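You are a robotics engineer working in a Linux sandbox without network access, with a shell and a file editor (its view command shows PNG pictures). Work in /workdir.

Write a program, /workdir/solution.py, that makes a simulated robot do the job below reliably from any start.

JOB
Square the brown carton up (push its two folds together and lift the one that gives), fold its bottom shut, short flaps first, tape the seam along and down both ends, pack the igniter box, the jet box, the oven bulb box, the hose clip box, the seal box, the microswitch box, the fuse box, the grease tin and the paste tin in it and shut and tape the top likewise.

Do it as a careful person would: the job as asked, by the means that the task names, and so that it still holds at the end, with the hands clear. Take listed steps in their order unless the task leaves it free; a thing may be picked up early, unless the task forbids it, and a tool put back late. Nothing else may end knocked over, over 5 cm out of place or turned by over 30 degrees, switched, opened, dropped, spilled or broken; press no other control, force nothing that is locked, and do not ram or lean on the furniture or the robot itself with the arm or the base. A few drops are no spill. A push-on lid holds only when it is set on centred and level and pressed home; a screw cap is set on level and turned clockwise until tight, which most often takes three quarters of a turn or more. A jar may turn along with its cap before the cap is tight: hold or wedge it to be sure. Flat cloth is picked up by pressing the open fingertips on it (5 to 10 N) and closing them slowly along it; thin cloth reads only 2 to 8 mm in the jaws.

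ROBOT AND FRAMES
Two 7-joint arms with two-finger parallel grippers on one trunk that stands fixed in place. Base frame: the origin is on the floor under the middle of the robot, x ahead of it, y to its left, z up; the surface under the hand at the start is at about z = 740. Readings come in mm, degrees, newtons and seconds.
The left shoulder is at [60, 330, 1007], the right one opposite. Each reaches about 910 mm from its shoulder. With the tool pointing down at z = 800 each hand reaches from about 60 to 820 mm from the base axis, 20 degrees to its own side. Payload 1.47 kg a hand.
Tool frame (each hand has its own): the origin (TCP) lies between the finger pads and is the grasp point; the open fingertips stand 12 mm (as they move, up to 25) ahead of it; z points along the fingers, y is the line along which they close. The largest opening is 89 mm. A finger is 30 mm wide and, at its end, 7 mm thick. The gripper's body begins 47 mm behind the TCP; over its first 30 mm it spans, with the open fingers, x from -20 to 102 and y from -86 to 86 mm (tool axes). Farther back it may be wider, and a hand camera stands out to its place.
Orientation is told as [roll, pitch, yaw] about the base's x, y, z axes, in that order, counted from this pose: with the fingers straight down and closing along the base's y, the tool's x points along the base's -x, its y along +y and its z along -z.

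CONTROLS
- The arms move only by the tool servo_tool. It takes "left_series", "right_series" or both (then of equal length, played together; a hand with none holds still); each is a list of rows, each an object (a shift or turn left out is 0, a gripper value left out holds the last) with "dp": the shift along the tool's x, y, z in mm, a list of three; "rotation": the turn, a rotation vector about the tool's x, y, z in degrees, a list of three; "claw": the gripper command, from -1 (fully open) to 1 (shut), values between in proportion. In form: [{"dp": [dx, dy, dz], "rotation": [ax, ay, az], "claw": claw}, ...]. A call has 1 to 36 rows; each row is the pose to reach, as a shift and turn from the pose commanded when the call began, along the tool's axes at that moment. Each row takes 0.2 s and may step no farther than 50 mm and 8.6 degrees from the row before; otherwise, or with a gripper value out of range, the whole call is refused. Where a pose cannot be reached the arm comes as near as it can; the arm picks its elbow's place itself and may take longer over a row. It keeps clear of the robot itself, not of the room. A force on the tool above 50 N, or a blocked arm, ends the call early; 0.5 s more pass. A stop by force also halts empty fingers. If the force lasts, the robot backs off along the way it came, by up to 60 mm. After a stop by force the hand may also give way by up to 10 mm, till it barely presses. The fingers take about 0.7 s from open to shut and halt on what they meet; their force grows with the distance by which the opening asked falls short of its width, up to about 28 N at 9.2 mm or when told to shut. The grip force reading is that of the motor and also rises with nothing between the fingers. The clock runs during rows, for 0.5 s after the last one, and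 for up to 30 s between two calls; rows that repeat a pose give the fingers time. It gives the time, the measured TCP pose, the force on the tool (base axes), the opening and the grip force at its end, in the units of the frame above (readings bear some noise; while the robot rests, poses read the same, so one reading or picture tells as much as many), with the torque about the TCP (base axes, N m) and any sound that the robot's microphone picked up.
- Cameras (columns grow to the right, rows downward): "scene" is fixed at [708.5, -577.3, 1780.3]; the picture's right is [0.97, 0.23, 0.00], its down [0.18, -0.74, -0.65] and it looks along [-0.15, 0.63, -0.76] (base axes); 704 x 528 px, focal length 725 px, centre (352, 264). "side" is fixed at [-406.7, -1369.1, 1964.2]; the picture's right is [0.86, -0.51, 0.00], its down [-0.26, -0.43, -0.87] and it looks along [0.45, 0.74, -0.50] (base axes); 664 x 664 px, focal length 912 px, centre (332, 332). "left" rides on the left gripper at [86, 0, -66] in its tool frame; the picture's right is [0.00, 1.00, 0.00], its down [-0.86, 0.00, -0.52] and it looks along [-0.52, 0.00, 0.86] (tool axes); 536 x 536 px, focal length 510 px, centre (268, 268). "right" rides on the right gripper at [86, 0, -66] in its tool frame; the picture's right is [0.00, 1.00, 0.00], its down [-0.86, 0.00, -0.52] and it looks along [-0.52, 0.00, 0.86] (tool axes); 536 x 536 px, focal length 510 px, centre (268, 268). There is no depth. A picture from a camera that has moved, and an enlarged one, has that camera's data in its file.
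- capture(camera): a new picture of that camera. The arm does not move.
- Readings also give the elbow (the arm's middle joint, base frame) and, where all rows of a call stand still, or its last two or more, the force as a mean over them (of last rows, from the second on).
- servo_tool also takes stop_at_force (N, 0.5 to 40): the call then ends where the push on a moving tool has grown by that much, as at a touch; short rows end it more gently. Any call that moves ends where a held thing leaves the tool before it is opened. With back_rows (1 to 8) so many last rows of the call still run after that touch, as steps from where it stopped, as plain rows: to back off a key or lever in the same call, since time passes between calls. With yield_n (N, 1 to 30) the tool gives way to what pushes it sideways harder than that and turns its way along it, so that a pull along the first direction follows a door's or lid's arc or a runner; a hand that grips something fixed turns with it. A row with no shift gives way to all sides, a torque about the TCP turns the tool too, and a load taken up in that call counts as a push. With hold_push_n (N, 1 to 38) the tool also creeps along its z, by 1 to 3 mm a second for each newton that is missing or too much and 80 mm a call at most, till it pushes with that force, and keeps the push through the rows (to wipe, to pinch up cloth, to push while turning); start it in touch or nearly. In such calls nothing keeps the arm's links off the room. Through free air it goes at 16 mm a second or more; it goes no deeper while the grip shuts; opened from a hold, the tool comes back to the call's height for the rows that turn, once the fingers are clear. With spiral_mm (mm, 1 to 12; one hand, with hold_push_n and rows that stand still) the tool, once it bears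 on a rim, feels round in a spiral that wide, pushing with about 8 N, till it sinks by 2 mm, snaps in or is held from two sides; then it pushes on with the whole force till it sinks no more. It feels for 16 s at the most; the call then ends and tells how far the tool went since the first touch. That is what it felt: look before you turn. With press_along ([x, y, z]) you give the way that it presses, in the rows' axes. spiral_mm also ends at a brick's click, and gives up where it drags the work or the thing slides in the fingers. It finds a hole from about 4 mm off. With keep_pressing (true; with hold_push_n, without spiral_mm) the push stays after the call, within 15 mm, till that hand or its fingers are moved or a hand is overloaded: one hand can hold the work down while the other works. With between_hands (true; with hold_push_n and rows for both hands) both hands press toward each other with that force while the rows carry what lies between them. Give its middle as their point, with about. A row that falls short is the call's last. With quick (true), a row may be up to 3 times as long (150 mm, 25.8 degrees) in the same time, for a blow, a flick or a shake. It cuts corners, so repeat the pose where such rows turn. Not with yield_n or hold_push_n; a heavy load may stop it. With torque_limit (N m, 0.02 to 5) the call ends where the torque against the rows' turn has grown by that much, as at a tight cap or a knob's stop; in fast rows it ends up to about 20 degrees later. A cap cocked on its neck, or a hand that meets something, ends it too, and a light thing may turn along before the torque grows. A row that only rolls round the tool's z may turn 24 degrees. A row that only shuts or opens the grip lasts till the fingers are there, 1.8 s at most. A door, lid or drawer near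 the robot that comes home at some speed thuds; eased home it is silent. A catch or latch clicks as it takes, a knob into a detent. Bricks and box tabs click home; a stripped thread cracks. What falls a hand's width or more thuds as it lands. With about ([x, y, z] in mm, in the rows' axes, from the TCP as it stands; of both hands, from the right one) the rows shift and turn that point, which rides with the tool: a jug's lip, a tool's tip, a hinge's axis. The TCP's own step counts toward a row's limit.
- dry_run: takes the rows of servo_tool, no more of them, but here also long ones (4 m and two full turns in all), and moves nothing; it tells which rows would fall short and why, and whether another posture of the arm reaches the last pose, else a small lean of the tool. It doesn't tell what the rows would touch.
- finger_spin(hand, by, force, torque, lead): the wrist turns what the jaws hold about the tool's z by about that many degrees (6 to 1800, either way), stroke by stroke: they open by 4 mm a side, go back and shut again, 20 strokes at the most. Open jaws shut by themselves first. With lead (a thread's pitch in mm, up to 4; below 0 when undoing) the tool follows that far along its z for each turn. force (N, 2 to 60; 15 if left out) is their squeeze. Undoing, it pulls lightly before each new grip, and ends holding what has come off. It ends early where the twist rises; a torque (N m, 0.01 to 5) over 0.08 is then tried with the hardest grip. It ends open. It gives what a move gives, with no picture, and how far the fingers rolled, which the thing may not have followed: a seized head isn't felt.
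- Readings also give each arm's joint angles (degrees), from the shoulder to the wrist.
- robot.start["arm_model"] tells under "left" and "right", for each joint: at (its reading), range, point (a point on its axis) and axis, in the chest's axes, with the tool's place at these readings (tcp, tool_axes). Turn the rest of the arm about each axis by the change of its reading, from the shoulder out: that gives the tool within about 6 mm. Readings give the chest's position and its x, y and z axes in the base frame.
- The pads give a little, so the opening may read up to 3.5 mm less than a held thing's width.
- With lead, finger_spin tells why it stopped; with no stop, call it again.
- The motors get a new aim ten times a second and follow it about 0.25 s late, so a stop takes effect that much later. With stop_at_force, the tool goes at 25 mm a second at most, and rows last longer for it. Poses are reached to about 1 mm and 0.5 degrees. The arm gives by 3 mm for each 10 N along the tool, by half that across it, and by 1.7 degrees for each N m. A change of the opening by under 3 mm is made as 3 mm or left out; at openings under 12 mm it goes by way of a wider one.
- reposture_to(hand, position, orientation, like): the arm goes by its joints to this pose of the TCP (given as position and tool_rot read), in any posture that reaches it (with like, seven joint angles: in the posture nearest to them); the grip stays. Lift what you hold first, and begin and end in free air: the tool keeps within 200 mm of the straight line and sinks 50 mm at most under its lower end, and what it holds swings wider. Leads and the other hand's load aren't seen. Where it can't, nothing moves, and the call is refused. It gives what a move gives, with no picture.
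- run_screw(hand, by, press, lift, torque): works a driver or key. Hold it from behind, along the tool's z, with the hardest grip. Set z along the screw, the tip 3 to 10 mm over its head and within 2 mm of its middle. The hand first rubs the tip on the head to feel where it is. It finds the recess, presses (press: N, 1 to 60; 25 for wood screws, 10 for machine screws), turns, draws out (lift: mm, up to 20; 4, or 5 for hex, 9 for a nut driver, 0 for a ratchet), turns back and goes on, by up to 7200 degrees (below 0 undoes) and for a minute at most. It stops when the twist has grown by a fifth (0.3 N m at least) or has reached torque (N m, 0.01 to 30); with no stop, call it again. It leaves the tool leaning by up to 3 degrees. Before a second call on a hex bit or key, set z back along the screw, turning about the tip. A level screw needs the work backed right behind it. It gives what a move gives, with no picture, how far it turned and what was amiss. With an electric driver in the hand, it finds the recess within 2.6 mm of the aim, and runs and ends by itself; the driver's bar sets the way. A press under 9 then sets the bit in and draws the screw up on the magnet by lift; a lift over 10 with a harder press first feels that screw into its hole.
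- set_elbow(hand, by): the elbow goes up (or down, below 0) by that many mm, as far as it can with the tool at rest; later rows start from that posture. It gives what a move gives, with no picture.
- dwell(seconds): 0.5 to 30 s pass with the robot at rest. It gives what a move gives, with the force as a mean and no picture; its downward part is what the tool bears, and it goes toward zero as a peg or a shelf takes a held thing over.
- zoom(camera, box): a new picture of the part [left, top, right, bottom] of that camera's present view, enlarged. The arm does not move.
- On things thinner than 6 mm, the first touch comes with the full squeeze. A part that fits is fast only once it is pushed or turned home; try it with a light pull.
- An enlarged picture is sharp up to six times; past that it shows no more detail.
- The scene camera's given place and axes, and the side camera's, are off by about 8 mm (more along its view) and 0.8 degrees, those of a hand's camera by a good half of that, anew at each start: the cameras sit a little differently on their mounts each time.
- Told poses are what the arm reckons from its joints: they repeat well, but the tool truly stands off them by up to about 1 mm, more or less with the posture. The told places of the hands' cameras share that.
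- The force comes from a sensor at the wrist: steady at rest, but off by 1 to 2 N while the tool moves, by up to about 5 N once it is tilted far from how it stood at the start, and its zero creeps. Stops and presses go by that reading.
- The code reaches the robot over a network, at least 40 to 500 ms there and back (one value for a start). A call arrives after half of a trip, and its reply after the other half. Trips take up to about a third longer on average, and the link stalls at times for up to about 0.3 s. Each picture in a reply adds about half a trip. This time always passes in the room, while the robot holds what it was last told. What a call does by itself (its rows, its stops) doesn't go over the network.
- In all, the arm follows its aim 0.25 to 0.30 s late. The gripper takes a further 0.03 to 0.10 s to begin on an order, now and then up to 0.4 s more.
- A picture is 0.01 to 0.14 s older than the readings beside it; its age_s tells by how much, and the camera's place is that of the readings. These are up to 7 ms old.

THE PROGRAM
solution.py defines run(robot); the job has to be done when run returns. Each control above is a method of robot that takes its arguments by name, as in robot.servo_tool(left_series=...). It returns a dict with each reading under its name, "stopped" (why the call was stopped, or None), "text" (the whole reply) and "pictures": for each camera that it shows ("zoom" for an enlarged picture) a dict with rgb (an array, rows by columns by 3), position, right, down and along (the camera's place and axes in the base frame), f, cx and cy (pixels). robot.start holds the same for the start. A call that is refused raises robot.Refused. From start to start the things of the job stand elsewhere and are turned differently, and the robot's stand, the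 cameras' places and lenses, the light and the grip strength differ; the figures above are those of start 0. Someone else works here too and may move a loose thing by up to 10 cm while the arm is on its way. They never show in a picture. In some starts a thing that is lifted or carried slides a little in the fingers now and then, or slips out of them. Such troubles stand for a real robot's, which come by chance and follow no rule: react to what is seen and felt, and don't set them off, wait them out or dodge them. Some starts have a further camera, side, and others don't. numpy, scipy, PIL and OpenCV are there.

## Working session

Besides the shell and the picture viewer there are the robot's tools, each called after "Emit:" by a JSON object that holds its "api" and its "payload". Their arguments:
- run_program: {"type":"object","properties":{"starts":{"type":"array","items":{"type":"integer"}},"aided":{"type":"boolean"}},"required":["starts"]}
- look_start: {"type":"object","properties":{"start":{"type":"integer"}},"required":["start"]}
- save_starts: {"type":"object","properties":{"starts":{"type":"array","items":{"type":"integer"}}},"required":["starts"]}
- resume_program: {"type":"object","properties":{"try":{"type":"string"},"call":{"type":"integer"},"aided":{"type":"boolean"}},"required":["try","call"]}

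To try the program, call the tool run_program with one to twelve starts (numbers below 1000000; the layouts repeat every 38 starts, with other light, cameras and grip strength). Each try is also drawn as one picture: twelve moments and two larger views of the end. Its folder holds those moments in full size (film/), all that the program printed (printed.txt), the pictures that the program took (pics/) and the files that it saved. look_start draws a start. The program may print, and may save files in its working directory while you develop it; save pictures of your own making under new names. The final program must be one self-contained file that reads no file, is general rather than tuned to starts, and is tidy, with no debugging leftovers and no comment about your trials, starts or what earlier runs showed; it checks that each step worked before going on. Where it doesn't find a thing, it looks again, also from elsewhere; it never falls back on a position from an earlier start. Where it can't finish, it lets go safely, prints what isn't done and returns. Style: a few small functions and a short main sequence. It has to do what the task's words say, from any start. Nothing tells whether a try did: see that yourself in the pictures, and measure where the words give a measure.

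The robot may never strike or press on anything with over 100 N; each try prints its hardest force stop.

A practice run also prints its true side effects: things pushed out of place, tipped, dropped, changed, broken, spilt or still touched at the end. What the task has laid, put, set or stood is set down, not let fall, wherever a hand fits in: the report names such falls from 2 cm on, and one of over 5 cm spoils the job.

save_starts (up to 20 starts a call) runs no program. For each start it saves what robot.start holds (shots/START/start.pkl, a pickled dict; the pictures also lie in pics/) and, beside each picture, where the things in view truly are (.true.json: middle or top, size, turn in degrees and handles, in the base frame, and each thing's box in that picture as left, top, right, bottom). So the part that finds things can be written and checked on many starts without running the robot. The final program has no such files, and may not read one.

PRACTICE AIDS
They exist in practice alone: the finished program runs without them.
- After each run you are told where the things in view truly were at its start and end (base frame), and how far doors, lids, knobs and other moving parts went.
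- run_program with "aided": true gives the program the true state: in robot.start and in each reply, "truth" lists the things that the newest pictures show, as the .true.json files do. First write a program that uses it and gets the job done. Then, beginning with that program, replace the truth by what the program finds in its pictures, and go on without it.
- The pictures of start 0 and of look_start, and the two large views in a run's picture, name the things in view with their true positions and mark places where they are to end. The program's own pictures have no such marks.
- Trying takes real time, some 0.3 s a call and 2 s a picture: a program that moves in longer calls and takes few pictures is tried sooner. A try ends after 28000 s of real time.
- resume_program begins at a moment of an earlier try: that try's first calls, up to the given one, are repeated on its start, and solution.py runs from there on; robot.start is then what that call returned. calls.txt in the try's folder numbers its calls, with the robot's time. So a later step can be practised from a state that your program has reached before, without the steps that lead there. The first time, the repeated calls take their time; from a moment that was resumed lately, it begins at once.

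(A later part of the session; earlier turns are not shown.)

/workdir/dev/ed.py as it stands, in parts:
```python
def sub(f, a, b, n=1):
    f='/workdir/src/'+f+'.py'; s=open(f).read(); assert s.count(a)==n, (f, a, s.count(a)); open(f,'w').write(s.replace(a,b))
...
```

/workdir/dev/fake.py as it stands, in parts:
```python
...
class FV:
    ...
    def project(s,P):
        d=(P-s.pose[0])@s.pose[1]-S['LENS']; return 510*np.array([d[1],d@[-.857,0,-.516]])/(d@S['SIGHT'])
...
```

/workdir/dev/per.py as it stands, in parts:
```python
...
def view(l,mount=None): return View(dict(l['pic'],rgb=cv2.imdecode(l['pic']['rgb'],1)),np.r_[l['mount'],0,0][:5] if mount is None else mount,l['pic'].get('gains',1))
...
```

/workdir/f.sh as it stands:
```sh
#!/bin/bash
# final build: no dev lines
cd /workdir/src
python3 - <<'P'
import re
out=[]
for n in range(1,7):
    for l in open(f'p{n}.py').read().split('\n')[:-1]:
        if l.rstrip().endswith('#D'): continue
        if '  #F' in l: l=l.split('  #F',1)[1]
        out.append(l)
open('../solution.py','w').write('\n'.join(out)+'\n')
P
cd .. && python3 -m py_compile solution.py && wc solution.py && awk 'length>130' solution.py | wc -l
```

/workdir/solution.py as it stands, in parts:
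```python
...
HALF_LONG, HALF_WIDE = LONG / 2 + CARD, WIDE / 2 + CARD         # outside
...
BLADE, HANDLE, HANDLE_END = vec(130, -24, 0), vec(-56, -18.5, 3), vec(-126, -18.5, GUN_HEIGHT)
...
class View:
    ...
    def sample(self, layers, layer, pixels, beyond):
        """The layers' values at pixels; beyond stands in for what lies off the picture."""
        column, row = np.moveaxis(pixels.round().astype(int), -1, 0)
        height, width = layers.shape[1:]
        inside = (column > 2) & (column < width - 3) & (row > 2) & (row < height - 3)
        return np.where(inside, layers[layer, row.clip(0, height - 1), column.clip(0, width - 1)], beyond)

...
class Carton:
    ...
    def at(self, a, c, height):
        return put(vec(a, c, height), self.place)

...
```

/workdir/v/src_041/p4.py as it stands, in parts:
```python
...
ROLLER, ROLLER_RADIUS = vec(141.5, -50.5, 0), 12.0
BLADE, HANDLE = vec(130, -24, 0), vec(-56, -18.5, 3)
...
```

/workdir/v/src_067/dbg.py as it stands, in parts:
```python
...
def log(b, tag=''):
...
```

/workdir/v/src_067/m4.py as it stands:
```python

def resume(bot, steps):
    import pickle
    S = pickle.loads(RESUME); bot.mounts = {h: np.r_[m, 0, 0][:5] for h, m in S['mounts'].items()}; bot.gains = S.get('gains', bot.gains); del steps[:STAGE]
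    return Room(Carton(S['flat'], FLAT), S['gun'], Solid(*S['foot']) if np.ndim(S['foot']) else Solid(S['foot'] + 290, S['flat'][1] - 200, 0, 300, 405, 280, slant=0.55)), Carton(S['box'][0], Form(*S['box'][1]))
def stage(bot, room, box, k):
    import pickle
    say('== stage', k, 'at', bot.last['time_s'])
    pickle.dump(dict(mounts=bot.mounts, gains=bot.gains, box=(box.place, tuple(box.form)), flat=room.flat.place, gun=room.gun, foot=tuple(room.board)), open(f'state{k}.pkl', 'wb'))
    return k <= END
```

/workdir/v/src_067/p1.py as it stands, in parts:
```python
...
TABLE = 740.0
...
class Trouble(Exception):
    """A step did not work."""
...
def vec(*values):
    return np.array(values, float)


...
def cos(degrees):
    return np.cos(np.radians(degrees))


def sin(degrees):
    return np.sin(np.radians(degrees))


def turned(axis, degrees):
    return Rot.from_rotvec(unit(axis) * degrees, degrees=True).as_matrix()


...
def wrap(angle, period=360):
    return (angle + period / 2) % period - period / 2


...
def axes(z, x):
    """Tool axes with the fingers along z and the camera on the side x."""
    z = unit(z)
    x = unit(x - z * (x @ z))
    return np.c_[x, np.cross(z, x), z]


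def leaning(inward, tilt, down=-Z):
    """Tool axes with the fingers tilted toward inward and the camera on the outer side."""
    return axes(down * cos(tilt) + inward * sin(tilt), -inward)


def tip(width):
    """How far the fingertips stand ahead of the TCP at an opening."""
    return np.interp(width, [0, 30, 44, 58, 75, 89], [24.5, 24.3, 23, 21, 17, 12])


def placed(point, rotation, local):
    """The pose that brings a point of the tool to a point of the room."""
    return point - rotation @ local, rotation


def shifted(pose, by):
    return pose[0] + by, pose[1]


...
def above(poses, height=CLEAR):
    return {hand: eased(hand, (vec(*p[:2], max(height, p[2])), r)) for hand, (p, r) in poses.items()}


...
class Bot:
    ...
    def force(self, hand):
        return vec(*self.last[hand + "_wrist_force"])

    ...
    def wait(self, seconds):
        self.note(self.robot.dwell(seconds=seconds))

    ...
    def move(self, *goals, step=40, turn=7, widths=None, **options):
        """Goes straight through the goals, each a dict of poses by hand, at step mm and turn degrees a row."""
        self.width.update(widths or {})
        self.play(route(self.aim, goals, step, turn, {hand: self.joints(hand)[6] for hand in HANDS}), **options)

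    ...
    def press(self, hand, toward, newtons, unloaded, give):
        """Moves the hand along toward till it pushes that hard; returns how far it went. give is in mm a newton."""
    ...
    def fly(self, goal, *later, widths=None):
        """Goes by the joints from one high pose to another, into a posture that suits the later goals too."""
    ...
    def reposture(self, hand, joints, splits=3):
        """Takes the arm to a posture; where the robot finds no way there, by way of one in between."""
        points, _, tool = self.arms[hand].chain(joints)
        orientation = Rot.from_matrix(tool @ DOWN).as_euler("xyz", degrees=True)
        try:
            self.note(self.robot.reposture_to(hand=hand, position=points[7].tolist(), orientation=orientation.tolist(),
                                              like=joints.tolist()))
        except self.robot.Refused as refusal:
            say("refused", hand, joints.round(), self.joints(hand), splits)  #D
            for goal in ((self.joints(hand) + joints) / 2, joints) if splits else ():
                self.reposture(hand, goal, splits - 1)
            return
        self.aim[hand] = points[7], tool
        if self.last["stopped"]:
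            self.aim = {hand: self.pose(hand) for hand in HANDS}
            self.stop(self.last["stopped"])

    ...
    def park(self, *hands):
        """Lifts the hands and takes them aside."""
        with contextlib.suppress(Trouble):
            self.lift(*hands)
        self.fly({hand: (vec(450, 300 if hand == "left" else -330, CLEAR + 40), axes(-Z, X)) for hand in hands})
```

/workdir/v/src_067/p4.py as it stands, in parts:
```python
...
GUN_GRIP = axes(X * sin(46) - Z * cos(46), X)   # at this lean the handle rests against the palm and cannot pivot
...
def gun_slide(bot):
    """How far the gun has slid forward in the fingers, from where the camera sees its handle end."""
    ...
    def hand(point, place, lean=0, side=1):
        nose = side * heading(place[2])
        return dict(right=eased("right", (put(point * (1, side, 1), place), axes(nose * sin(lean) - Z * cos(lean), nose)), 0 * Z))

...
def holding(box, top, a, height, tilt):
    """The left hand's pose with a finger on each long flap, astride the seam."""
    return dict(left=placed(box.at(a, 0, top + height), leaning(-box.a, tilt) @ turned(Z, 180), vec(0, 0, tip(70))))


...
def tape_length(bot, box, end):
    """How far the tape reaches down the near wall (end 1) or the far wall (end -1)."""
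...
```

```bash
cd /workdir && sed -n '/^OPEN, SPREAD, HALF_SHUT/,$p' src/p2.py | grep -v '#D$' | tail -n +2
```

```text
FLAT = Form("flat", OPEN, OPEN)

# Points of the tape gun as it lies: x from the handle to the roller, z up, origin in its middle.
GUN_HEIGHT = 29.0
ROLLER, ROLLER_RADIUS = vec(141.5, -50.5, 0), 12.0
BLADE, HANDLE, HANDLE_END = vec(130, -24, 0), vec(-56, -18.5, 3), vec(-126, -18.5, GUN_HEIGHT)
# It may rest on its side plate, turned over, or on either edge.
GUN_RESTS = np.eye(3), turned(Y, -4) @ turned(X, 180), turned(Y, -22) @ turned(X, -90), turned(Y, -6) @ turned(X, 90)


# A shape is a list of upright prisms, each an array of its base's and its top's corners, standing on z = 0.

def slab(corner, u, v, w):
    base = corner + np.array([0 * u, u, u + v, v])
    return np.array([base, base + w])


def drum(centre, radius, height):
    base = centre + radius * np.array([heading(angle) for angle in range(0, 360, 15)])
    return np.array([base, base + height * Z])


def gun_shape(rest=0):
    """The gun in one of its GUN_RESTS. Its side plate hardly shows while it lies on it."""
    plate = np.array([[(x, y, z) for x, y in ((-37, -28), (146, -47), (66, 23), (-37, 23))] for z in (0, 3)])
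    parts = [drum(vec(34.5, 9.5, 5), 54.5, 48), drum(vec(34.5, 9.5, 53), 37, 1), drum(ROLLER + 5 * Z, ROLLER_RADIUS, 48),
             slab(vec(-154, -29.5, GUN_HEIGHT - 15), 120 * X, 22 * Y, 30 * Z), plate]
    parts = [prism @ GUN_RESTS[rest].T for prism in parts]
    return [prism - min(prism[..., 2].min() for prism in parts) * Z for prism in parts[:5 if rest else 4]]


def carton_shape(form):
    """The carton with its seam along x, or, if it is flat or on end, with its upper flaps toward -x."""
    side = WIDE * heading(2 if form.stand == "flat" else 90)
    corners = np.array([0 * X, LONG * X, LONG * X + side, side]) - (LONG * X + side) / 2
    panels = []
    for k in range(4):
        run = corners[(k + 1) % 4] - corners[k]
        along, out = unit(run), np.cross(unit(run), Z)
        panels.append(slab(corners[k] - HIGH / 2 * Z, run, HIGH * Z, CARD * out))
        for up, angles in ((Z, form.upper), (-Z, form.lower)):
            angle = angles[1 - k % 2]
            hinge = corners[k] + 3 * along + CARD / 2 * out + (HIGH / 2 - CARD * (k % 2)) * up
            thick = CARD * (out * cos(angle) + up * sin(angle))
            panels.append(slab(hinge - thick / 2, run - 6 * along, FLAP * (up * cos(angle) - out * sin(angle)), thick))
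    if form.upper == SHUT:
        panels.append(slab(vec(-HALF_LONG, -TAPE / 2, (HIGH + CARD) / 2), 2 * HALF_LONG * X, TAPE * Y, Z))
    panels = np.array(panels) @ {"flat": np.c_[Z, X, Y], "on end": np.c_[-Z, Y, X]}.get(form.stand, np.eye(3))
    return list(panels - panels[..., 2].min() * Z)


# ---------------------------------------------------------------- seeing

LENS, SIGHT = vec(86, 0, -66), unit(vec(-0.52, 0, 0.86))    # a hand's camera in its tool frame
FINGER_OUTLINE = [((14.7, 52.4, 0), (14.7, 52.4, 10)), ((14.8, 52, 11.5), (14.8, 47, 11.5)),
                  ((11.5, 44.5, 11.2), (-10.5, 44.5, 11.2)), ((-12.4, 43.7, 9), (-12.4, 43.7, -6))]
SURE = {"carton": 0.8, "tape gun": 0.9, "fallen gun": 0.64, "item": 0.95}   # scores from which a match is trusted
Match = collections.namedtuple("Match", "score place")      # a place is x, y and yaw


def put(points, place):
    return points @ turned(Z, place[2]).T + vec(place[0], place[1], TABLE)


def outline(shape, eye, spacing):
    """Points on those edges of a shape that can be seen from eye, and the edges' directions."""
    edges = [(ring[k - 1], ring[k]) for prism in shape for ring in prism for k in range(len(ring))]
    edges += [pair for prism in shape if prism.shape[1] == 4 for pair in zip(*prism)]
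    first, last = np.array(edges).transpose(1, 0, 2)
    lengths = np.linalg.norm(last - first, axis=1)
    marks = np.arange(spacing / 2, lengths.sum(), spacing)
    edge = np.searchsorted(lengths.cumsum(), marks)
    directions = ((last - first) / lengths[:, None])[edge]
    points = last[edge] - directions * (lengths.cumsum()[edge] - marks)[:, None]
    seen = np.ones(len(points), bool)
    for base, top in shape:
        rise, anchors = top[0] - base[0], np.r_[base, base[:1], top[:1]]
        normals = np.r_[np.cross(base - np.roll(base, 1, 0), rise), [rise, rise]]
        normals /= np.linalg.norm(normals, axis=1)[:, None] * np.sign(
            np.sum(normals * (anchors - (base + top).mean(0) / 2), axis=1))[:, None]
        outside, rate = points @ normals.T - np.sum(normals * anchors, axis=1) + 0.3, (eye - points) @ normals.T + 1e-9
        seen &= np.where(rate < 0, -outside / rate, 0).max(1).clip(0) >= np.where(rate > 0, -outside / rate, 1).min(1)
    return points[seen], directions[seen]


class View:
    """A hand camera's picture. mount is how far the camera is off its told place (mm, own axes) and aim (pixels).

    gains balance its colours. Shapes are sought on the table."""

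    def __init__(self, picture, mount, gains=1):
        self.focus, self.centre = picture["f"], vec(picture["cx"], picture["cy"]) - 0.5 + mount[3:]
        self.frame = np.array([picture[key] for key in ("right", "down", "along")], float).T
        self.position = vec(*picture["position"]) + self.frame @ mount[:3]
        self.rgb = cv2.GaussianBlur(np.float32(picture["rgb"] / 255 * gains).clip(0, 1), (0, 0), 0.9)
        self.hsv = cv2.cvtColor(self.rgb, cv2.COLOR_RGB2HSV)
        self.hsv[..., 0] = (self.hsv[..., 0] + 20) % 360 - 20
        slopes = np.gradient(np.log(self.rgb + 0.1), axis=(1, 0))
        energy = [sum(((cos(angle) * slopes[0] + sin(angle) * slopes[1]) ** 2).transpose(2, 0, 1))
                  for angle in range(0, 180, 15)]
        self.edges = np.sqrt(np.float32(energy - 3 * np.roll(energy, 6, 0)).clip(0))   # by the direction across them
        self.barred = []    # solids in which nothing is sought

    def project(self, points):
        local = (points - self.position) @ self.frame
        return self.centre + self.focus * local[..., :2] / local[..., 2:].clip(20)

    def coloured(self, colour):
        return np.float32(np.any([cv2.inRange(self.hsv, vec(*span[::2]), vec(*span[1::2])) for span in colour], 0))

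    def sample(self, layers, layer, pixels, beyond):
        """The layers' values at pixels; beyond stands in for what lies off the picture."""
        column, row = np.moveaxis(pixels.round().astype(int), -1, 0)
        height, width = layers.shape[1:]
        inside = (column > 2) & (column < width - 3) & (row > 2) & (row < height - 3)
        return np.where(inside, layers[layer, row.clip(0, height - 1), column.clip(0, width - 1)], beyond)

    def trace(self, shape, place, spacing):
        """A placed shape's visible edge points, the direction across each in the picture, and its layer of edges."""
        points, directions = outline(shape, (self.position - put(0 * Z, place)) @ turned(Z, place[2]), spacing)
        run = self.project(put(points + directions, place)) - self.project(put(points, place))
        angles = np.degrees(np.arctan2(run[:, 0], -run[:, 1]))
        return points, np.c_[cos(angles), sin(angles)], (angles / 15).round().astype(int) % 12

    def search(self, shape, colour, guess, reach, swing, blur):
        """Tries places within reach mm and swing degrees of guess, blur pixels apart; returns the best, spread out."""
        middles = np.concatenate([np.broadcast_to(prism.mean((0, 1)), prism.shape).reshape(-1, 3) for prism in shape])
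        corners = np.concatenate([prism.reshape(-1, 3) for prism in shape])
        inner = np.r_[0.25 * corners + 0.75 * middles, 0.7 * corners + 0.3 * middles]
        outer = (corners - corners.mean(0)) * (1.7, 1.7, 1) + corners.mean(0)
        step = blur * np.linalg.norm(put(corners.mean(0), guess) - self.position) / self.focus
        radius = np.linalg.norm(corners[:, :2], axis=1).max()
        shifts = np.array([(x, y, 0) for x, y in itertools.product(*[ticks(reach, step)] * 2)])[:, None]
        marks = np.array([cv2.blur(cv2.dilate(edges / (edges + 0.04), np.ones((blur, blur))), (blur, blur)) for edges in self.edges])
        likeness = cv2.blur(self.coloured(colour), (blur, blur))[None]
        scores, yaws = [], guess[2] + ticks(swing, np.degrees(step / radius))
        for yaw in yaws:
            place = vec(*guess[:2], yaw)
            points, _, layer = self.trace(shape, place, radius / 10)
            scores.append(sum(weight * self.sample(*maps, self.project(put(local, place) + shifts), 0.25).mean(1)
                              for weight, maps, local in ((1, (marks, layer), points), (0.5, (likeness, 0), inner),
                                                          (-0.3, (likeness, 0), outer))))
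        if self.barred:
            scores = np.array(scores) - (gaps(put(0 * Z, guess) + shifts[:, 0], self.barred) < 0)
        best = []
        for index in np.argsort(-np.max(scores, 0))[:300]:
            place = vec(*guess[:2] + shifts[index, 0, :2], yaws[np.argmax(scores, 0)[index]])
            if len(best) < 3 and all(np.hypot(*(place - other.place)[:2]) > 2.5 * step for other in best):
                best.append(Match(np.max(scores, 0)[index], place))
        return best, step, np.degrees(step / radius)

    def snap(self, shape, place, span):
        """Pairs points of the shape's edges with the strongest edge within span pixels; tells how far off these lie."""
        radius = max(np.linalg.norm(prism[..., :2], axis=-1).max() for prism in shape)
        points, across, layer = self.trace(shape, place, radius / 25)
        offsets, pixels = np.arange(-span, span + 0.1, 0.25), self.project(put(points, place))
        probes = pixels[:, None] + offsets[:, None] * across[:, None]
        strength = map_coordinates(self.edges, [layer[:, None] + 0 * offsets, probes[..., 1], probes[..., 0]], order=1)
        strength = gaussian_filter1d(strength, 3, axis=1, mode="nearest")
        peak = (strength * np.exp(-(offsets / span) ** 2 / 2))[:, 1:-1] * (np.diff(np.sign(np.diff(strength)), axis=1) < 0)
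        found = peak.max(1) > 0.015
        return points[found], across[found], probes[found, peak[found].argmax(1) + 1]

    def find(self, shape, colour, guess, reach, swing):
        """The place near guess where the shape matches the picture best."""
        rough, step, turn = self.search(shape, colour, guess, reach, swing, 11)
        place = max((self.search(shape, colour, match.place, 1.3 * step, min(swing, max(1.3 * turn, 8)), 3)[0][0]
                     for match in rough), key=lambda match: match.score).place
        for span in (3, 2):
            points, across, pixels = self.snap(shape, place, span)

            def misses(change):
                offsets = np.sum((self.project(put(points, place + change)) - pixels) * across, axis=1)
                return np.r_[np.arctan(offsets), change / 20]
            place = place + least_squares(misses, np.zeros(3)).x
        return Match(self.search(shape, colour, place, 0, 0, 3)[0][0].score, place)


def ticks(span, step):
    return np.linspace(-span, span, 2 * int(np.ceil(span / step)) + 1)


def watch(bot, hand, target, distance, twist):
    """A view of the target; twist is the side from which it is seen, counted from the far side."""
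    rotation, focus = axes(-Z, heading(bearing(target - SHOULDER[hand]) + twist)), LENS + distance * SIGHT
    bot.fly({hand: eased(hand, placed(target, rotation, focus), focus)}, widths={hand: 89})
    return bot.look(hand)


def seek(bot, hand, name, shapes, colour, guess, reach, swing, nearest):
    """The place of a thing that is thought to be near guess, and which of the shapes it has; looks from several sides."""
    side = 1 if hand == "left" else -1
    for twist, distance in zip((100, 40, -70, 100), np.linspace(nearest, 680, 4)):
        view = watch(bot, hand, put(0 * Z, guess), distance, side * twist)
        matches = [view.find(shape, colour, guess, reach, swing) for shape in shapes]
        best = int(np.argmax([match.score for match in matches]))
        if matches[best].score > SURE[name]:
            return matches[best].place, best
    raise Trouble(f"the {name} was not found")


def balance(view, place):
    """The gains that give the flat carton at this place its known colour."""
    column, row = view.project(put(block((-40, 40), (-120, 120), (7, 7), 10), place)).astype(int).clip(0, len(view.rgb) - 1).T
    return CARD_RGB / np.median(view.rgb[row, column], 0)


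def calibrate(bot, hand, target):
    """Finds how far a hand's camera sits off its told place, from its open fingers' outline against several grounds."""
    views = [watch(bot, hand, target, 450, twist if hand == "left" else -twist) for twist in (10, 55, 100)]
    view, brightness = views[-1], np.mean([np.log(view.hsv[..., 2] + 0.05) for view in views], 0)
    line = np.concatenate([np.linspace(first, last, 14)[1:-1] for first, last in FINGER_OUTLINE])
    points = bot.pose(hand)[0] + np.array([line, line * (1, -1, 1)]) @ bot.pose(hand)[1].T
    run = np.diff(view.project(points).reshape(2, -1, 12, 2), axis=2)[:, :, :1].repeat(12, 2).reshape(2, -1, 2)
    outward = run[..., ::-1] / np.linalg.norm(run, axis=2, keepdims=True) * [[(-1, 1)], [(1, -1)]]
    for reach, step in ((18, 1.5), (3, 0.5), (0.8, 0.1)):
        shifts = np.array(list(itertools.product(ticks(reach, step), repeat=3)))
        pixels = view.project(points - ((bot.mounts[hand][:3] + shifts) @ view.frame.T)[:, None, None])
        outside, inside = (map_coordinates(brightness, (pixels + (1 + 3 * step) * way * outward).T[::-1], order=1, mode="nearest").T
                           for way in (1, -1))
        bot.mounts[hand][:3] += shifts[np.tanh(3 * (outside - inside)).mean((1, 2)).argmax()]


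def true_aim(bot, place):
    """Corrects the left camera's aim, so that views from opposite sides agree on where the flat carton lies."""
    distance, fingers = 450, 110    # the camera is turned about the fingers, which it sees right already
    views = [watch(bot, "left", put(0 * Z, place), distance, twist) for twist in (-80, 100)]
    scores, places = zip(*(view.find(carton_shape(FLAT), TAN, place, 25, 5) for view in views))
    if min(scores) > SURE["carton"]:
        errors = [view.project(put(0 * Z, seen)) - view.project(put(0 * Z, np.mean(places, 0))) for view, seen in zip(views, places)]
        error = np.mean(errors, 0) / (1 - fingers / distance)
        bot.mounts["left"] += np.r_[error * fingers / views[0].focus, 0, error]
```

```bash
cd /workdir && cat src/p4.py
```

```text
# ---------------------------------------------------------------- taping

GUN_GRIP = axes(X * sin(46) - Z * cos(46), X)   # at this lean the handle rests against the palm and cannot pivot


def find_gun(bot, guess):
    return seek(bot, "right", "tape gun", [gun_shape()], RED + ORANGE, guess, 150, 45, 400)[0]


def gun_grip(place):
    return put(HANDLE + GUN_HEIGHT * Z, place), turned(Z, place[2]) @ GUN_GRIP


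def grip_handle(bot, pose):
    bot.approach(dict(right=shifted(pose, 50 * Z)), dict(right=pose))
    bot.grip("right", 0)
    log(bot, f"gun {bot.opening('right')} {bot.last['right_grasp_force']}")  #D
    if abs(bot.opening("right") - 22) > 3:
        bot.grip("right", 46)
        raise Trouble("the hand did not close on the gun's handle")
    bot.carrying = "right"


def release_handle(bot, pose):
    bot.move(dict(right=shifted(pose, -1 * Z)), step=4, stop_at_force=6)
    bot.carrying = None
    bot.grip("right", 46)
    bot.move(dict(right=shifted(pose, 100 * Z)), step=15)
    bot.lift("right")


def take_gun(bot, place):
    """Grips the gun by its handle and lifts it."""
    pose = gun_grip(place)
    bot.fly(above(dict(right=pose), TABLE + 250), dict(right=shifted(pose, 100 * Z)), dict(right=pose), widths=dict(right=46))
    bot.move(dict(right=shifted(pose, 100 * Z)), step=20)
    match = bot.look("right").find(gun_shape(), RED + ORANGE, place, 15, 6)
    judge("tape gun", match)  #D
    if match.score < SURE["tape gun"]:
        raise Trouble("the tape gun is no longer where it was")
    pose = gun_grip(vec(*match.place[:2], place[2]))
    grip_handle(bot, pose)
    bot.move(dict(right=shifted(pose, 60 * Z)), step=8)
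    bot.move(above(dict(right=pose), TABLE + 250), step=20)


def gun_slide(bot):
    """How far the gun has slid forward in the fingers, from where the camera sees its handle end."""
    view, (position, rotation) = bot.look("right"), bot.pose("right")
    slides = np.arange(-20, 40, 0.5)
    lines = position + np.array([[(31 + slide, y, 11) for slide in slides] for y in (-6, 0, 6)]) @ GUN_GRIP @ rotation.T
    red = view.sample(view.coloured(RED)[None], 0, view.project(lines), 0).mean(0)
    say("  slide", slides[np.argmax(np.cumsum(red - 0.5))])  #D
    return slides[np.argmax(np.cumsum(red - 0.5))]


def lay_gun(bot, place):
    pose = gun_grip(place - gun_slide(bot) * heading(place[2]))
    bot.fly(above(dict(right=pose), TABLE + 250), dict(right=shifted(pose, 100 * Z)), dict(right=pose))
    bot.move(dict(right=shifted(pose, 100 * Z)), dict(right=shifted(pose, 30 * Z)), step=20)
    release_handle(bot, pose)


def topple_gun(bot, place, rest):
    """Pushes a gun that stands on an edge over, onto its plate."""
    roll = gun_shape(rest)[0].mean((0, 1)) + 30 * Z
    before, after = (dict(right=eased("right", placed(put(roll + way * GUN_RESTS[rest][:, 2], place), axes(-Z, X), tip(0) * Z)))
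                     for way in (55, -55))
    bot.fly(above(before, TABLE + 250), before, after, widths=dict(right=0))
    bot.approach(before)
    bot.move(after, step=5, stop_at_force=10)
    bot.lift("right")


def retrieve_gun(bot, place, over, home):
    """Takes a fallen gun by the end of its handle and drags it home. One that lies turned over is lifted till it hangs
    in the jaws, and is let down on its other side."""
    def hand(point, place, lean=0, side=1):
        nose = side * heading(place[2])
        return dict(right=eased("right", (put(point * (1, side, 1), place), axes(nose * sin(lean) - Z * cos(lean), nose)), 0 * Z))

    start, high = hand(HANDLE_END, place, 0, -1 if over else 1), put(vec(-30, -80, 320), home)
    if over:
        path = [above(start, TABLE + 200), *(hand(320 * Z, (*high[:2], yaw)) for yaw in (place[2] + 180, home[2])),
                *(hand(HANDLE_END + 280 * vec(1 - cos(angle), 0, sin(angle)), home, min(angle, 45)) for angle in range(80, 0, -15))]
    else:
        path = [hand(HANDLE_END + 20 * Z, on_the_way) for on_the_way in np.linspace(place, (*home[:2], place[2] + wrap(home[2] - place[2])), 8)]
    bot.fly(above(start, TABLE + 250), start, *path, widths=dict(right=56))
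    grip_handle(bot, start["right"])
    for goal in path: bot.move(goal, step=12, turn=4); gunlog(bot)  #F    bot.move(*path, step=12, turn=4)
    release_handle(bot, hand(HANDLE_END, home)["right"])


def recover_gun(bot, home):
    """Seeks a gun that has fallen, in whatever way it rests, and works it back toward its home."""
    rolls = [gun_shape(rest)[0].mean((0, 1)) * (1, 1, 0) for rest in range(len(GUN_RESTS))]
    place, shapes = home, [[prism - roll for prism in gun_shape(rest)] for rest, roll in enumerate(rolls)]
    for reach, colour in ((280, ORANGE), (40, ORANGE + RED)):
        place, rest = seek(bot, "right", "fallen gun", shapes, colour, place, reach, 180, 540)
    place[:2] = put(-rolls[rest], place)[:2]
    if rest < 2:
        retrieve_gun(bot, place, rest, home)
    else:
        topple_gun(bot, place, rest)


def return_gun(bot, home):
    """Lays the gun back, and fetches it anew till it is seen to lie there."""
    for _ in range(7):
        try:
            if bot.carrying:
                lay_gun(bot, home)
            view = watch(bot, "right", put(0 * Z, home), 400, -100)
            if view.find(gun_shape(), RED + ORANGE, home, 10, 5).score > SURE["tape gun"]:
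                return
            recover_gun(bot, home)
        except Trouble as trouble:
            print(f"laying the tape gun back: {trouble}")
            log(bot, f"TROUBLE {trouble}")  #D
            bot.let_go()
    raise Trouble("the tape gun could not be laid back")


def holding(box, top, a, height, tilt):
    """The left hand's pose with a finger on each long flap, astride the seam."""
    return dict(left=placed(box.at(a, 0, top + height), leaning(-box.a, tilt) @ turned(Z, 180), vec(0, 0, tip(70))))


def hold_shut(bot, box, top, a, tilt):
    unloaded = bot.force("left")
    bot.move(holding(box, top, a, 0, tilt), step=8)
    bot.press("left", -Z, 18, unloaded, 0.4)
    log(bot, "held")  #D


def let_go_of_flaps(bot, box):
    bot.move(dict(left=shifted(bot.aim["left"], 45 * Z)), step=6, widths=dict(left=76))
    bot.move(dict(left=shifted(bot.aim["left"], 25 * Z - 170 * box.c)))


def tape_seam(bot, box):
    """Rolls tape up the far end, along the seam and down the near end, and cuts it there."""
    def roller(a, height, pitch, c=0):
        forward = -Z * cos(pitch) - box.a * sin(pitch)
        gun = np.c_[forward, np.cross(box.c, forward), box.c]
        return dict(right=(box.at(a, c, top + height) + gun @ (HANDLE - slide * X - ROLLER), gun @ GUN_GRIP))

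    top, wall, slide = box.top, HALF_LONG + ROLLER_RADIUS, 0
    aside = [dict(left=shifted(holding(box, top, a, 70, tilt)["left"], -170 * box.c)) for a, tilt in ((80, 20), (-40, 0))]
    bot.fly(above(holding(box, top, 80, 75, 20)), holding(box, top, 80, 0, 20), *aside, holding(box, top, -40, 0, 0),
            widths=dict(left=70))
    bot.move(holding(box, top, 80, 75, 20))
    hold_shut(bot, box, top, 80, 20)
    beside = roller(-10, 70 - top, 0, 200), roller(-wall - 15, 10, 0, 130)
    bot.fly(*beside, roller(-wall, -55, 0), roller(-wall, 9, 0), roller(-40, 9, 18),
            roller(95, 5, 50), roller(wall, -59, 52), roller(wall + 40, -60, 34), roller(wall + 40, 40, 34))
    bot.move(beside[1], roller(-wall - 15, -10, 0), step=25, turn=5)
    slide = gun_slide(bot)
    if slide > 25:
        raise Trouble("the tape gun has slid in the fingers")
    for newtons in (5.6, 6.6, 7.6):
        bot.move(roller(-wall - 15, -10, 0), roller(-wall - 15, -55, 0), step=12)
        bot.wait(0.5)
        unloaded, bot.heard = bot.force("right"), ""
        log(bot, "free")  #D
        bot.move(roller(-wall + 4, -55, 0), step=4)
        give = 4 + bot.press("right", box.a, newtons, unloaded, 1.5)
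        bot.move(roller(give - wall, -8, 0), step=5)
        log(bot, "far top")  #D
        if "rip" in bot.heard:
            break
    else:
        raise Trouble("the tape does not stick to the carton")
    wall -= give
    bot.move(roller(-wall, 0, 0), roller(-wall + 2, 6, 0), roller(-108, 9, 2), roller(-96, 9, 5), step=3)
    log(bot, "on top")  #D
    face = 9 - bot.press("right", -Z, 8, unloaded, 0.35)
    bot.move(roller(-72, face, 5), step=6)
    let_go_of_flaps(bot, box)
    log(bot, "left off")  #D
    bot.move(roller(-40, face - 1, 18), roller(30, face - 4, 40), step=6, turn=4)
    log(bot, "middle")  #D
    bot.move(roller(95, face - 6, 50), step=6, turn=4)
    log(bot, "near")  #D
    bot.move({"left": shifted(holding(box, top, -40, 45, 0)["left"], -170 * box.c)}, holding(box, top, -40, 45, 0),
             widths=dict(left=70))
    hold_shut(bot, box, top, -40, 0)
    wall = HALF_LONG + ROLLER_RADIUS
    bot.move(roller(wall + 2, face - 6, 52), step=3)
    log(bot, "over")  #D
    wall -= 8
    bot.move(roller(wall + 8, -7, 52), roller(wall, -9, 52), roller(wall, -12, 52), step=3)
    log(bot, "round")  #D
    wall -= bot.press("right", -box.a, 6.5, unloaded, 1.0)
    def real():  #D
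        p, r = bot.pose("right"); g = r @ GUN_GRIP.T; q = p + g @ (ROLLER - HANDLE) - box.at(0, 0, top)  #D
        return f"real {q @ box.a:.1f} {q[2]:.1f} {np.degrees(np.arctan2(-g[:, 0] @ box.a, -g[2, 0])):.1f}"  #D
    bot.move(roller(wall, -59, 52), step=5)
    log(bot, "deep " + real())  #D
    for depth in (-59, -50):
        bot.heard = ""
        for pitch in (46, 42, 38, 34):
            blade = (BLADE - ROLLER) @ vec(sin(pitch), cos(pitch), 0) - ROLLER_RADIUS
            bot.move(roller(wall + max(0, blade), depth, pitch), turn=2)
            log(bot, f"cut {pitch} " + real())  #D
            if "snap" in bot.heard:
                break
        bot.move(roller(HALF_LONG + 25, depth, pitch), step=6)
        if "snap" in bot.heard:
            break
        bot.move(roller(HALF_LONG + 25, -50, 42), step=6)
    bot.move(roller(HALF_LONG + 55, -60, 34), step=6)
    log(bot, "off")  #D
    let_go_of_flaps(bot, box)
    bot.park("left")
    bot.move(roller(HALF_LONG + 55, 60, 34), roller(60, 60, 15, 170), step=25, turn=5)


def tape_length(bot, box, end):
    """How far the tape reaches down the near wall (end 1) or the far wall (end -1)."""
    focus = LENS + 260 * SIGHT
    pose = placed(box.at(end * HALF_LONG, 0, box.top - 30), axes(-Z, end * box.a), focus)
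    hand = "right" if end > 0 else min(HANDS, key=lambda hand: stretch(hand, pose))
    bot.fly(above({hand: pose}), {hand: eased(hand, pose, focus)}, widths={hand: 89})
    bot.move({hand: eased(hand, pose, focus)})
    view, depths = bot.look(hand), np.arange(10, 90)
    bot.park(hand)
    on, off = (np.median([view.sample(view.hsv.transpose(2, 0, 1), 1, view.project(box.at(end * HALF_LONG, c, box.top) - depths[:, None] * Z), 0)
                          for c in spots], 0) for spots in ((-12, -6, 0, 6, 12), (-50, -40, 40, 50)))
    say("LENGTHS", depths[np.argmin(np.r_[on - off > 0.08, False][1:])], (on[::6] * 100).astype(int), (off[::16] * 100).astype(int))  #D
    return depths[np.argmin(np.r_[on - off > 0.08, False][1:])]


def tape(bot, box, _, home):
    """Fetches the gun, tapes the seam and lays the gun back. If somebody has moved the gun, its home follows part way."""
    place = find_gun(bot, home)
    home[:] = place + (home - place) / max(1, np.hypot(*(home - place)[:2]) / 35, abs(home[2] - place[2]) / 18)
    try:
        take_gun(bot, place)
        tape_seam(bot, box)
    except Trouble as trouble:
        log(bot, f"TROUBLE {trouble}")  #D
        bot.back_off()
        bot.park("left")
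        if bot.carrying or isinstance(trouble, Slipped):
            return_gun(bot, home)
        raise
    return_gun(bot, home)
```

```bash
cd /workdir/dev && python3 - <<'E'
from ed import *
s=open('../src/p4.py').read()
a=s.index('def holding('); b=s.index('def tape_length(')
new='''def holding(box, a, height, tilt):
    """The left hand's pose with a finger on each long flap, astride the seam."""
    return dict(left=placed(box.at(a, 0, box.top + height), leaning(-box.a, tilt) @ turned(Z, 180), vec(0, 0, tip(70))))


def hold_shut(bot, box, a, tilt):
    unloaded = bot.force("left")
    bot.move(holding(box, a, 0, tilt), step=8)
    bot.press("left", -Z, 18, unloaded, 0.4)
    log(bot, "held")  #D


def let_go_of_flaps(bot, box):
    bot.move(dict(left=shifted(bot.aim["left"], 45 * Z)), step=6, widths=dict(left=76))
    bot.move(dict(left=shifted(bot.aim["left"], 25 * Z - 170 * box.c)))


def gun_on(box, slide):
    """A function for the right hand's pose that has the gun's roller at a and c, and height over the carton's top."""
    def roller(a, height, pitch, c=0):
        forward = -Z * cos(pitch) - box.a * sin(pitch)
        gun = np.c_[forward, np.cross(box.c, forward), box.c]
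        return dict(right=(box.at(a, c, box.top + height) + gun @ (HANDLE - slide * X - ROLLER), gun @ GUN_GRIP))
    return roller


def take_stations(bot, box):
    """Holds the long flaps shut with the left hand, and brings the gun to the far wall."""
    aside = [dict(left=shifted(holding(box, a, 70, tilt)["left"], -170 * box.c)) for a, tilt in ((80, 20), (-40, 0))]
    bot.fly(above(holding(box, 80, 75, 20)), holding(box, 80, 0, 20), *aside, holding(box, -40, 0, 0), widths=dict(left=70))
    bot.move(holding(box, 80, 75, 20))
    hold_shut(bot, box, 80, 20)
    roller = gun_on(box, 0)
    beside = roller(-10, 70 - box.top, 0, 200), roller(-ON_WALL - 15, 10, 0, 130)
    bot.fly(*beside, roller(-ON_WALL, -55, 0), roller(-ON_WALL, 9, 0), roller(-40, 9, 18), roller(95, 5, 50),
            roller(ON_WALL, -59, 52), roller(ON_WALL + 40, -60, 34), roller(ON_WALL + 40, 40, 34))
    bot.move(beside[1], roller(-ON_WALL - 15, -10, 0), step=25, turn=5)


def roll_up(bot, box, roller):
    """Rolls the tape up the far wall and round its edge; returns the force that the hand felt with the gun in the air."""
    for newtons in (5.6, 6.6, 7.6):
        bot.move(roller(-ON_WALL - 15, -10, 0), roller(-ON_WALL - 15, -55, 0), step=12)
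        bot.wait(0.5)
        unloaded, bot.heard = bot.force("right"), ""
        log(bot, "free")  #D
        bot.move(roller(4 - ON_WALL, -55, 0), step=4)
        wall = 4 - ON_WALL + bot.press("right", box.a, newtons, unloaded, 1.5)
        bot.move(roller(wall, -8, 0), step=5)
        log(bot, "far top")  #D
        if "rip" in bot.heard:
            bot.move(roller(wall, 0, 0), roller(wall + 2, 6, 0), roller(-108, 9, 2), roller(-96, 9, 5), step=3)
            log(bot, "on top")  #D
            return unloaded
    raise Trouble("the tape does not stick to the carton")


def roll_along(bot, box, roller, unloaded):
    """Rolls the tape along the seam and round the near edge, while the left hand changes to the end that is taped."""
    face = 9 - bot.press("right", -Z, 8, unloaded, 0.35)
    bot.move(roller(-72, face, 5), step=6)
    let_go_of_flaps(bot, box)
    log(bot, "left off")  #D
    bot.move(roller(-40, face - 1, 18), roller(30, face - 4, 40), step=6, turn=4)
    log(bot, "middle")  #D
    bot.move(roller(95, face - 6, 50), step=6, turn=4)
    log(bot, "near")  #D
    over = holding(box, -40, 45, 0)
    bot.move(dict(left=shifted(over["left"], -170 * box.c)), over, widths=dict(left=70))
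    hold_shut(bot, box, -40, 0)
    bot.move(roller(ON_WALL + 2, face - 6, 52), step=3)
    log(bot, "over")  #D
    bot.move(roller(ON_WALL, -7, 52), roller(ON_WALL - 8, -9, 52), roller(ON_WALL - 8, -12, 52), step=3)
    log(bot, "round")  #D


def roll_down(bot, box, roller, unloaded):
    """Rolls the tape down the near wall and tilts the blade against it till it is heard to part."""
    wall = ON_WALL - 8 - bot.press("right", -box.a, 6.5, unloaded, 1.0)
    bot.move(roller(wall, -59, 52), step=5)
    log(bot, "deep")  #D
    for depth in (-59, -50):
        bot.heard = ""
        for pitch in (46, 42, 38, 34):
            blade = (BLADE - ROLLER) @ vec(sin(pitch), cos(pitch), 0) - ROLLER_RADIUS
            bot.move(roller(wall + max(0, blade), depth, pitch), turn=2)
            log(bot, f"cut {pitch} ")  #D
            if "snap" in bot.heard:
                break
        bot.move(roller(HALF_LONG + 25, depth, pitch), step=6)
        if "snap" in bot.heard:
            break
        bot.move(roller(HALF_LONG + 25, -50, 42), step=6)
    bot.move(roller(HALF_LONG + 55, -60, 34), step=6)
    log(bot, "off")  #D


def tape_seam(bot, box):
    """Rolls tape up the far end, along the seam and down the near end, and cuts it there."""
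    take_stations(bot, box)
    slide = gun_slide(bot)
    if slide > 25:
        raise Trouble("the tape gun has slid in the fingers")
    roller = gun_on(box, slide)
    unloaded = roll_up(bot, box, roller)
    roll_along(bot, box, roller, unloaded)
    roll_down(bot, box, roller, unloaded)
    let_go_of_flaps(bot, box)
    bot.park("left")
    bot.move(roller(HALF_LONG + 55, 60, 34), roller(60, 60, 15, 170), step=25, turn=5)


'''
open('../src/p4.py','w').write(s[:a]+new+s[b:])
sub('p4','''GUN_GRIP = axes(X * sin(46) - Z * cos(46), X)   # at this lean the handle rests against the palm and cannot pivot
''','''GUN_GRIP = axes(X * sin(46) - Z * cos(46), X)   # at this lean the handle rests against the palm and cannot pivot
ON_WALL = HALF_LONG + ROLLER_RADIUS             # from the carton's middle to the roller's, when it touches a short wall
''')
sub('p4','''        path = [above(start, TABLE + 200), *(hand(320 * Z, (*high[:2], yaw)) for yaw in (place[2] + 180, home[2])),
                *(hand(HANDLE_END + 280 * vec(1 - cos(angle), 0, sin(angle)), home, min(angle, 45)) for angle in range(80, 0, -15))]
    else:
        path = [hand(HANDLE_END + 20 * Z, on_the_way) for on_the_way in np.linspace(place, (*home[:2], place[2] + wrap(home[2] - place[2])), 8)]
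''','''        path = [above(start, TABLE + 200), *(hand(320 * Z, (*high[:2], yaw)) for yaw in (place[2] + 180, home[2]))]
        path += [hand(HANDLE_END + 280 * vec(1 - cos(angle), 0, sin(angle)), home, min(angle, 45))
                 for angle in range(80, 0, -15)]
    else:
        end = vec(*home[:2], place[2] + wrap(home[2] - place[2]))
        path = [hand(HANDLE_END + 20 * Z, between) for between in np.linspace(place, end, 8)]
''')
sub('p4','''    on, off = (np.median([view.sample(view.hsv.transpose(2, 0, 1), 1, view.project(box.at(end * HALF_LONG, c, box.top) - depths[:, None] * Z), 0)
                          for c in spots], 0) for spots in ((-12, -6, 0, 6, 12), (-50, -40, 40, 50)))
''','''    lines = np.array([[box.at(end * HALF_LONG, c, box.top - depth) for depth in depths]
                      for c in (-12, -6, 0, 6, 12, -50, -40, 40, 50)])
    saturation = view.sample(view.hsv[None, ..., 1], 0, view.project(lines), 0)
    on, off = np.median(saturation[:5], 0), np.median(saturation[5:], 0)
''')
sub('p1','except self.robot.Refused as refusal:','except self.robot.Refused as refusal:  #F        except self.robot.Refused:')
E
cd .. && grep -n "refusal" src/p1.py; grep -n "tape_seam\|holding\|hold_shut" src/dbg.py src/m4.py dev/fake.py | cut -c1-160; ./f.sh; awk 'length>124 {print FNR": "length": "$0}' solution.py | cut -c1-200
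```

```text
366:        except self.robot.Refused as refusal:  #F        except self.robot.Refused:
src/dbg.py:87:        try: tape_seam(bot, box)
dev/fake.py:54:        return w+(str(STAGE[0]) if w in ('tumble','find_carton','work','shift','tape_seam') else ''),names
dev/fake.py:60:        busy=any(n in names for n in ('take_gun','lay_gun','tape_seam','square_up')) or 'fill' in names and 'work' not in names
 1526  9951 78293 solution.py
3
190: 125:         """Grows as a joint nears its stop, the elbow folds up, sinks or sticks out, or the tool's direction up tips over."""
223: 127:         for (fifth, sixth), inward in itertools.product([(0, 60), (0, -30), (110, 40), (-110, 40)], [0, 25, -25, 50, -50, 75]):
554: 133:         marks = np.array([cv2.blur(cv2.dilate(edges / (edges + 0.04), np.ones((blur, blur))), (blur, blur)) for edges in self.edges])
624: 126:     column, row = view.project(put(block((-40, 40), (-120, 120), (7, 7), 10), place)).astype(int).clip(0, len(view.rgb) - 1).T
639: 132:         outside, inside = (map_coordinates(brightness, (pixels + (1 + 3 * step) * way * outward).T[::-1], order=1, mode="nearest").T
650: 133:         errors = [view.project(put(0 * Z, seen)) - view.project(put(0 * Z, np.mean(places, 0))) for view, seen in zip(views, places)]
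737: 126:     bot.move(dict(left=shifted(bot.aim["left"], -45 * flat.c - 12 * Z), right=shifted(bot.aim["right"], 45 * flat.c)), step=3)
759: 127:     bot.fly(above(beside), beside, clasp(first, start.c, roll, -6), *path, clear, above(clear), widths=dict(left=72, right=72))
890: 126:     bot.fly(above(dict(right=pose), TABLE + 250), dict(right=shifted(pose, 100 * Z)), dict(right=pose), widths=dict(right=46))
920: 128:     before, after = (dict(right=eased("right", placed(put(roll + way * GUN_RESTS[rest][:, 2], place), axes(-Z, X), tip(0) * Z)))
933: 130:         return dict(right=eased("right", (put(point * (1, side, 1), place), axes(nose * sin(lean) - Z * cos(lean), nose)), 0 * Z))
1310: 129:         floor = max([2 * CARD] + [other.solid().height for other in packed if gaps(spot + TABLE * Z[None], [other.solid()]) < 0])
1314: 127:     return Piece(name, (50, 50, 48), spot, floor) if np.mean(shares, 0).max() > 0.45 else None, False   # it leans on something
1359: 129:                 found = [find_item(view, Piece(name, ITEMS[name].size, guess).lies()[:lies], 170, 90) for name in self.missing()]
1399: 126:         obstacles = carton_solids(box) + self.bounds + [other.solid() for other in self.pieces.values() if other is not piece]
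```

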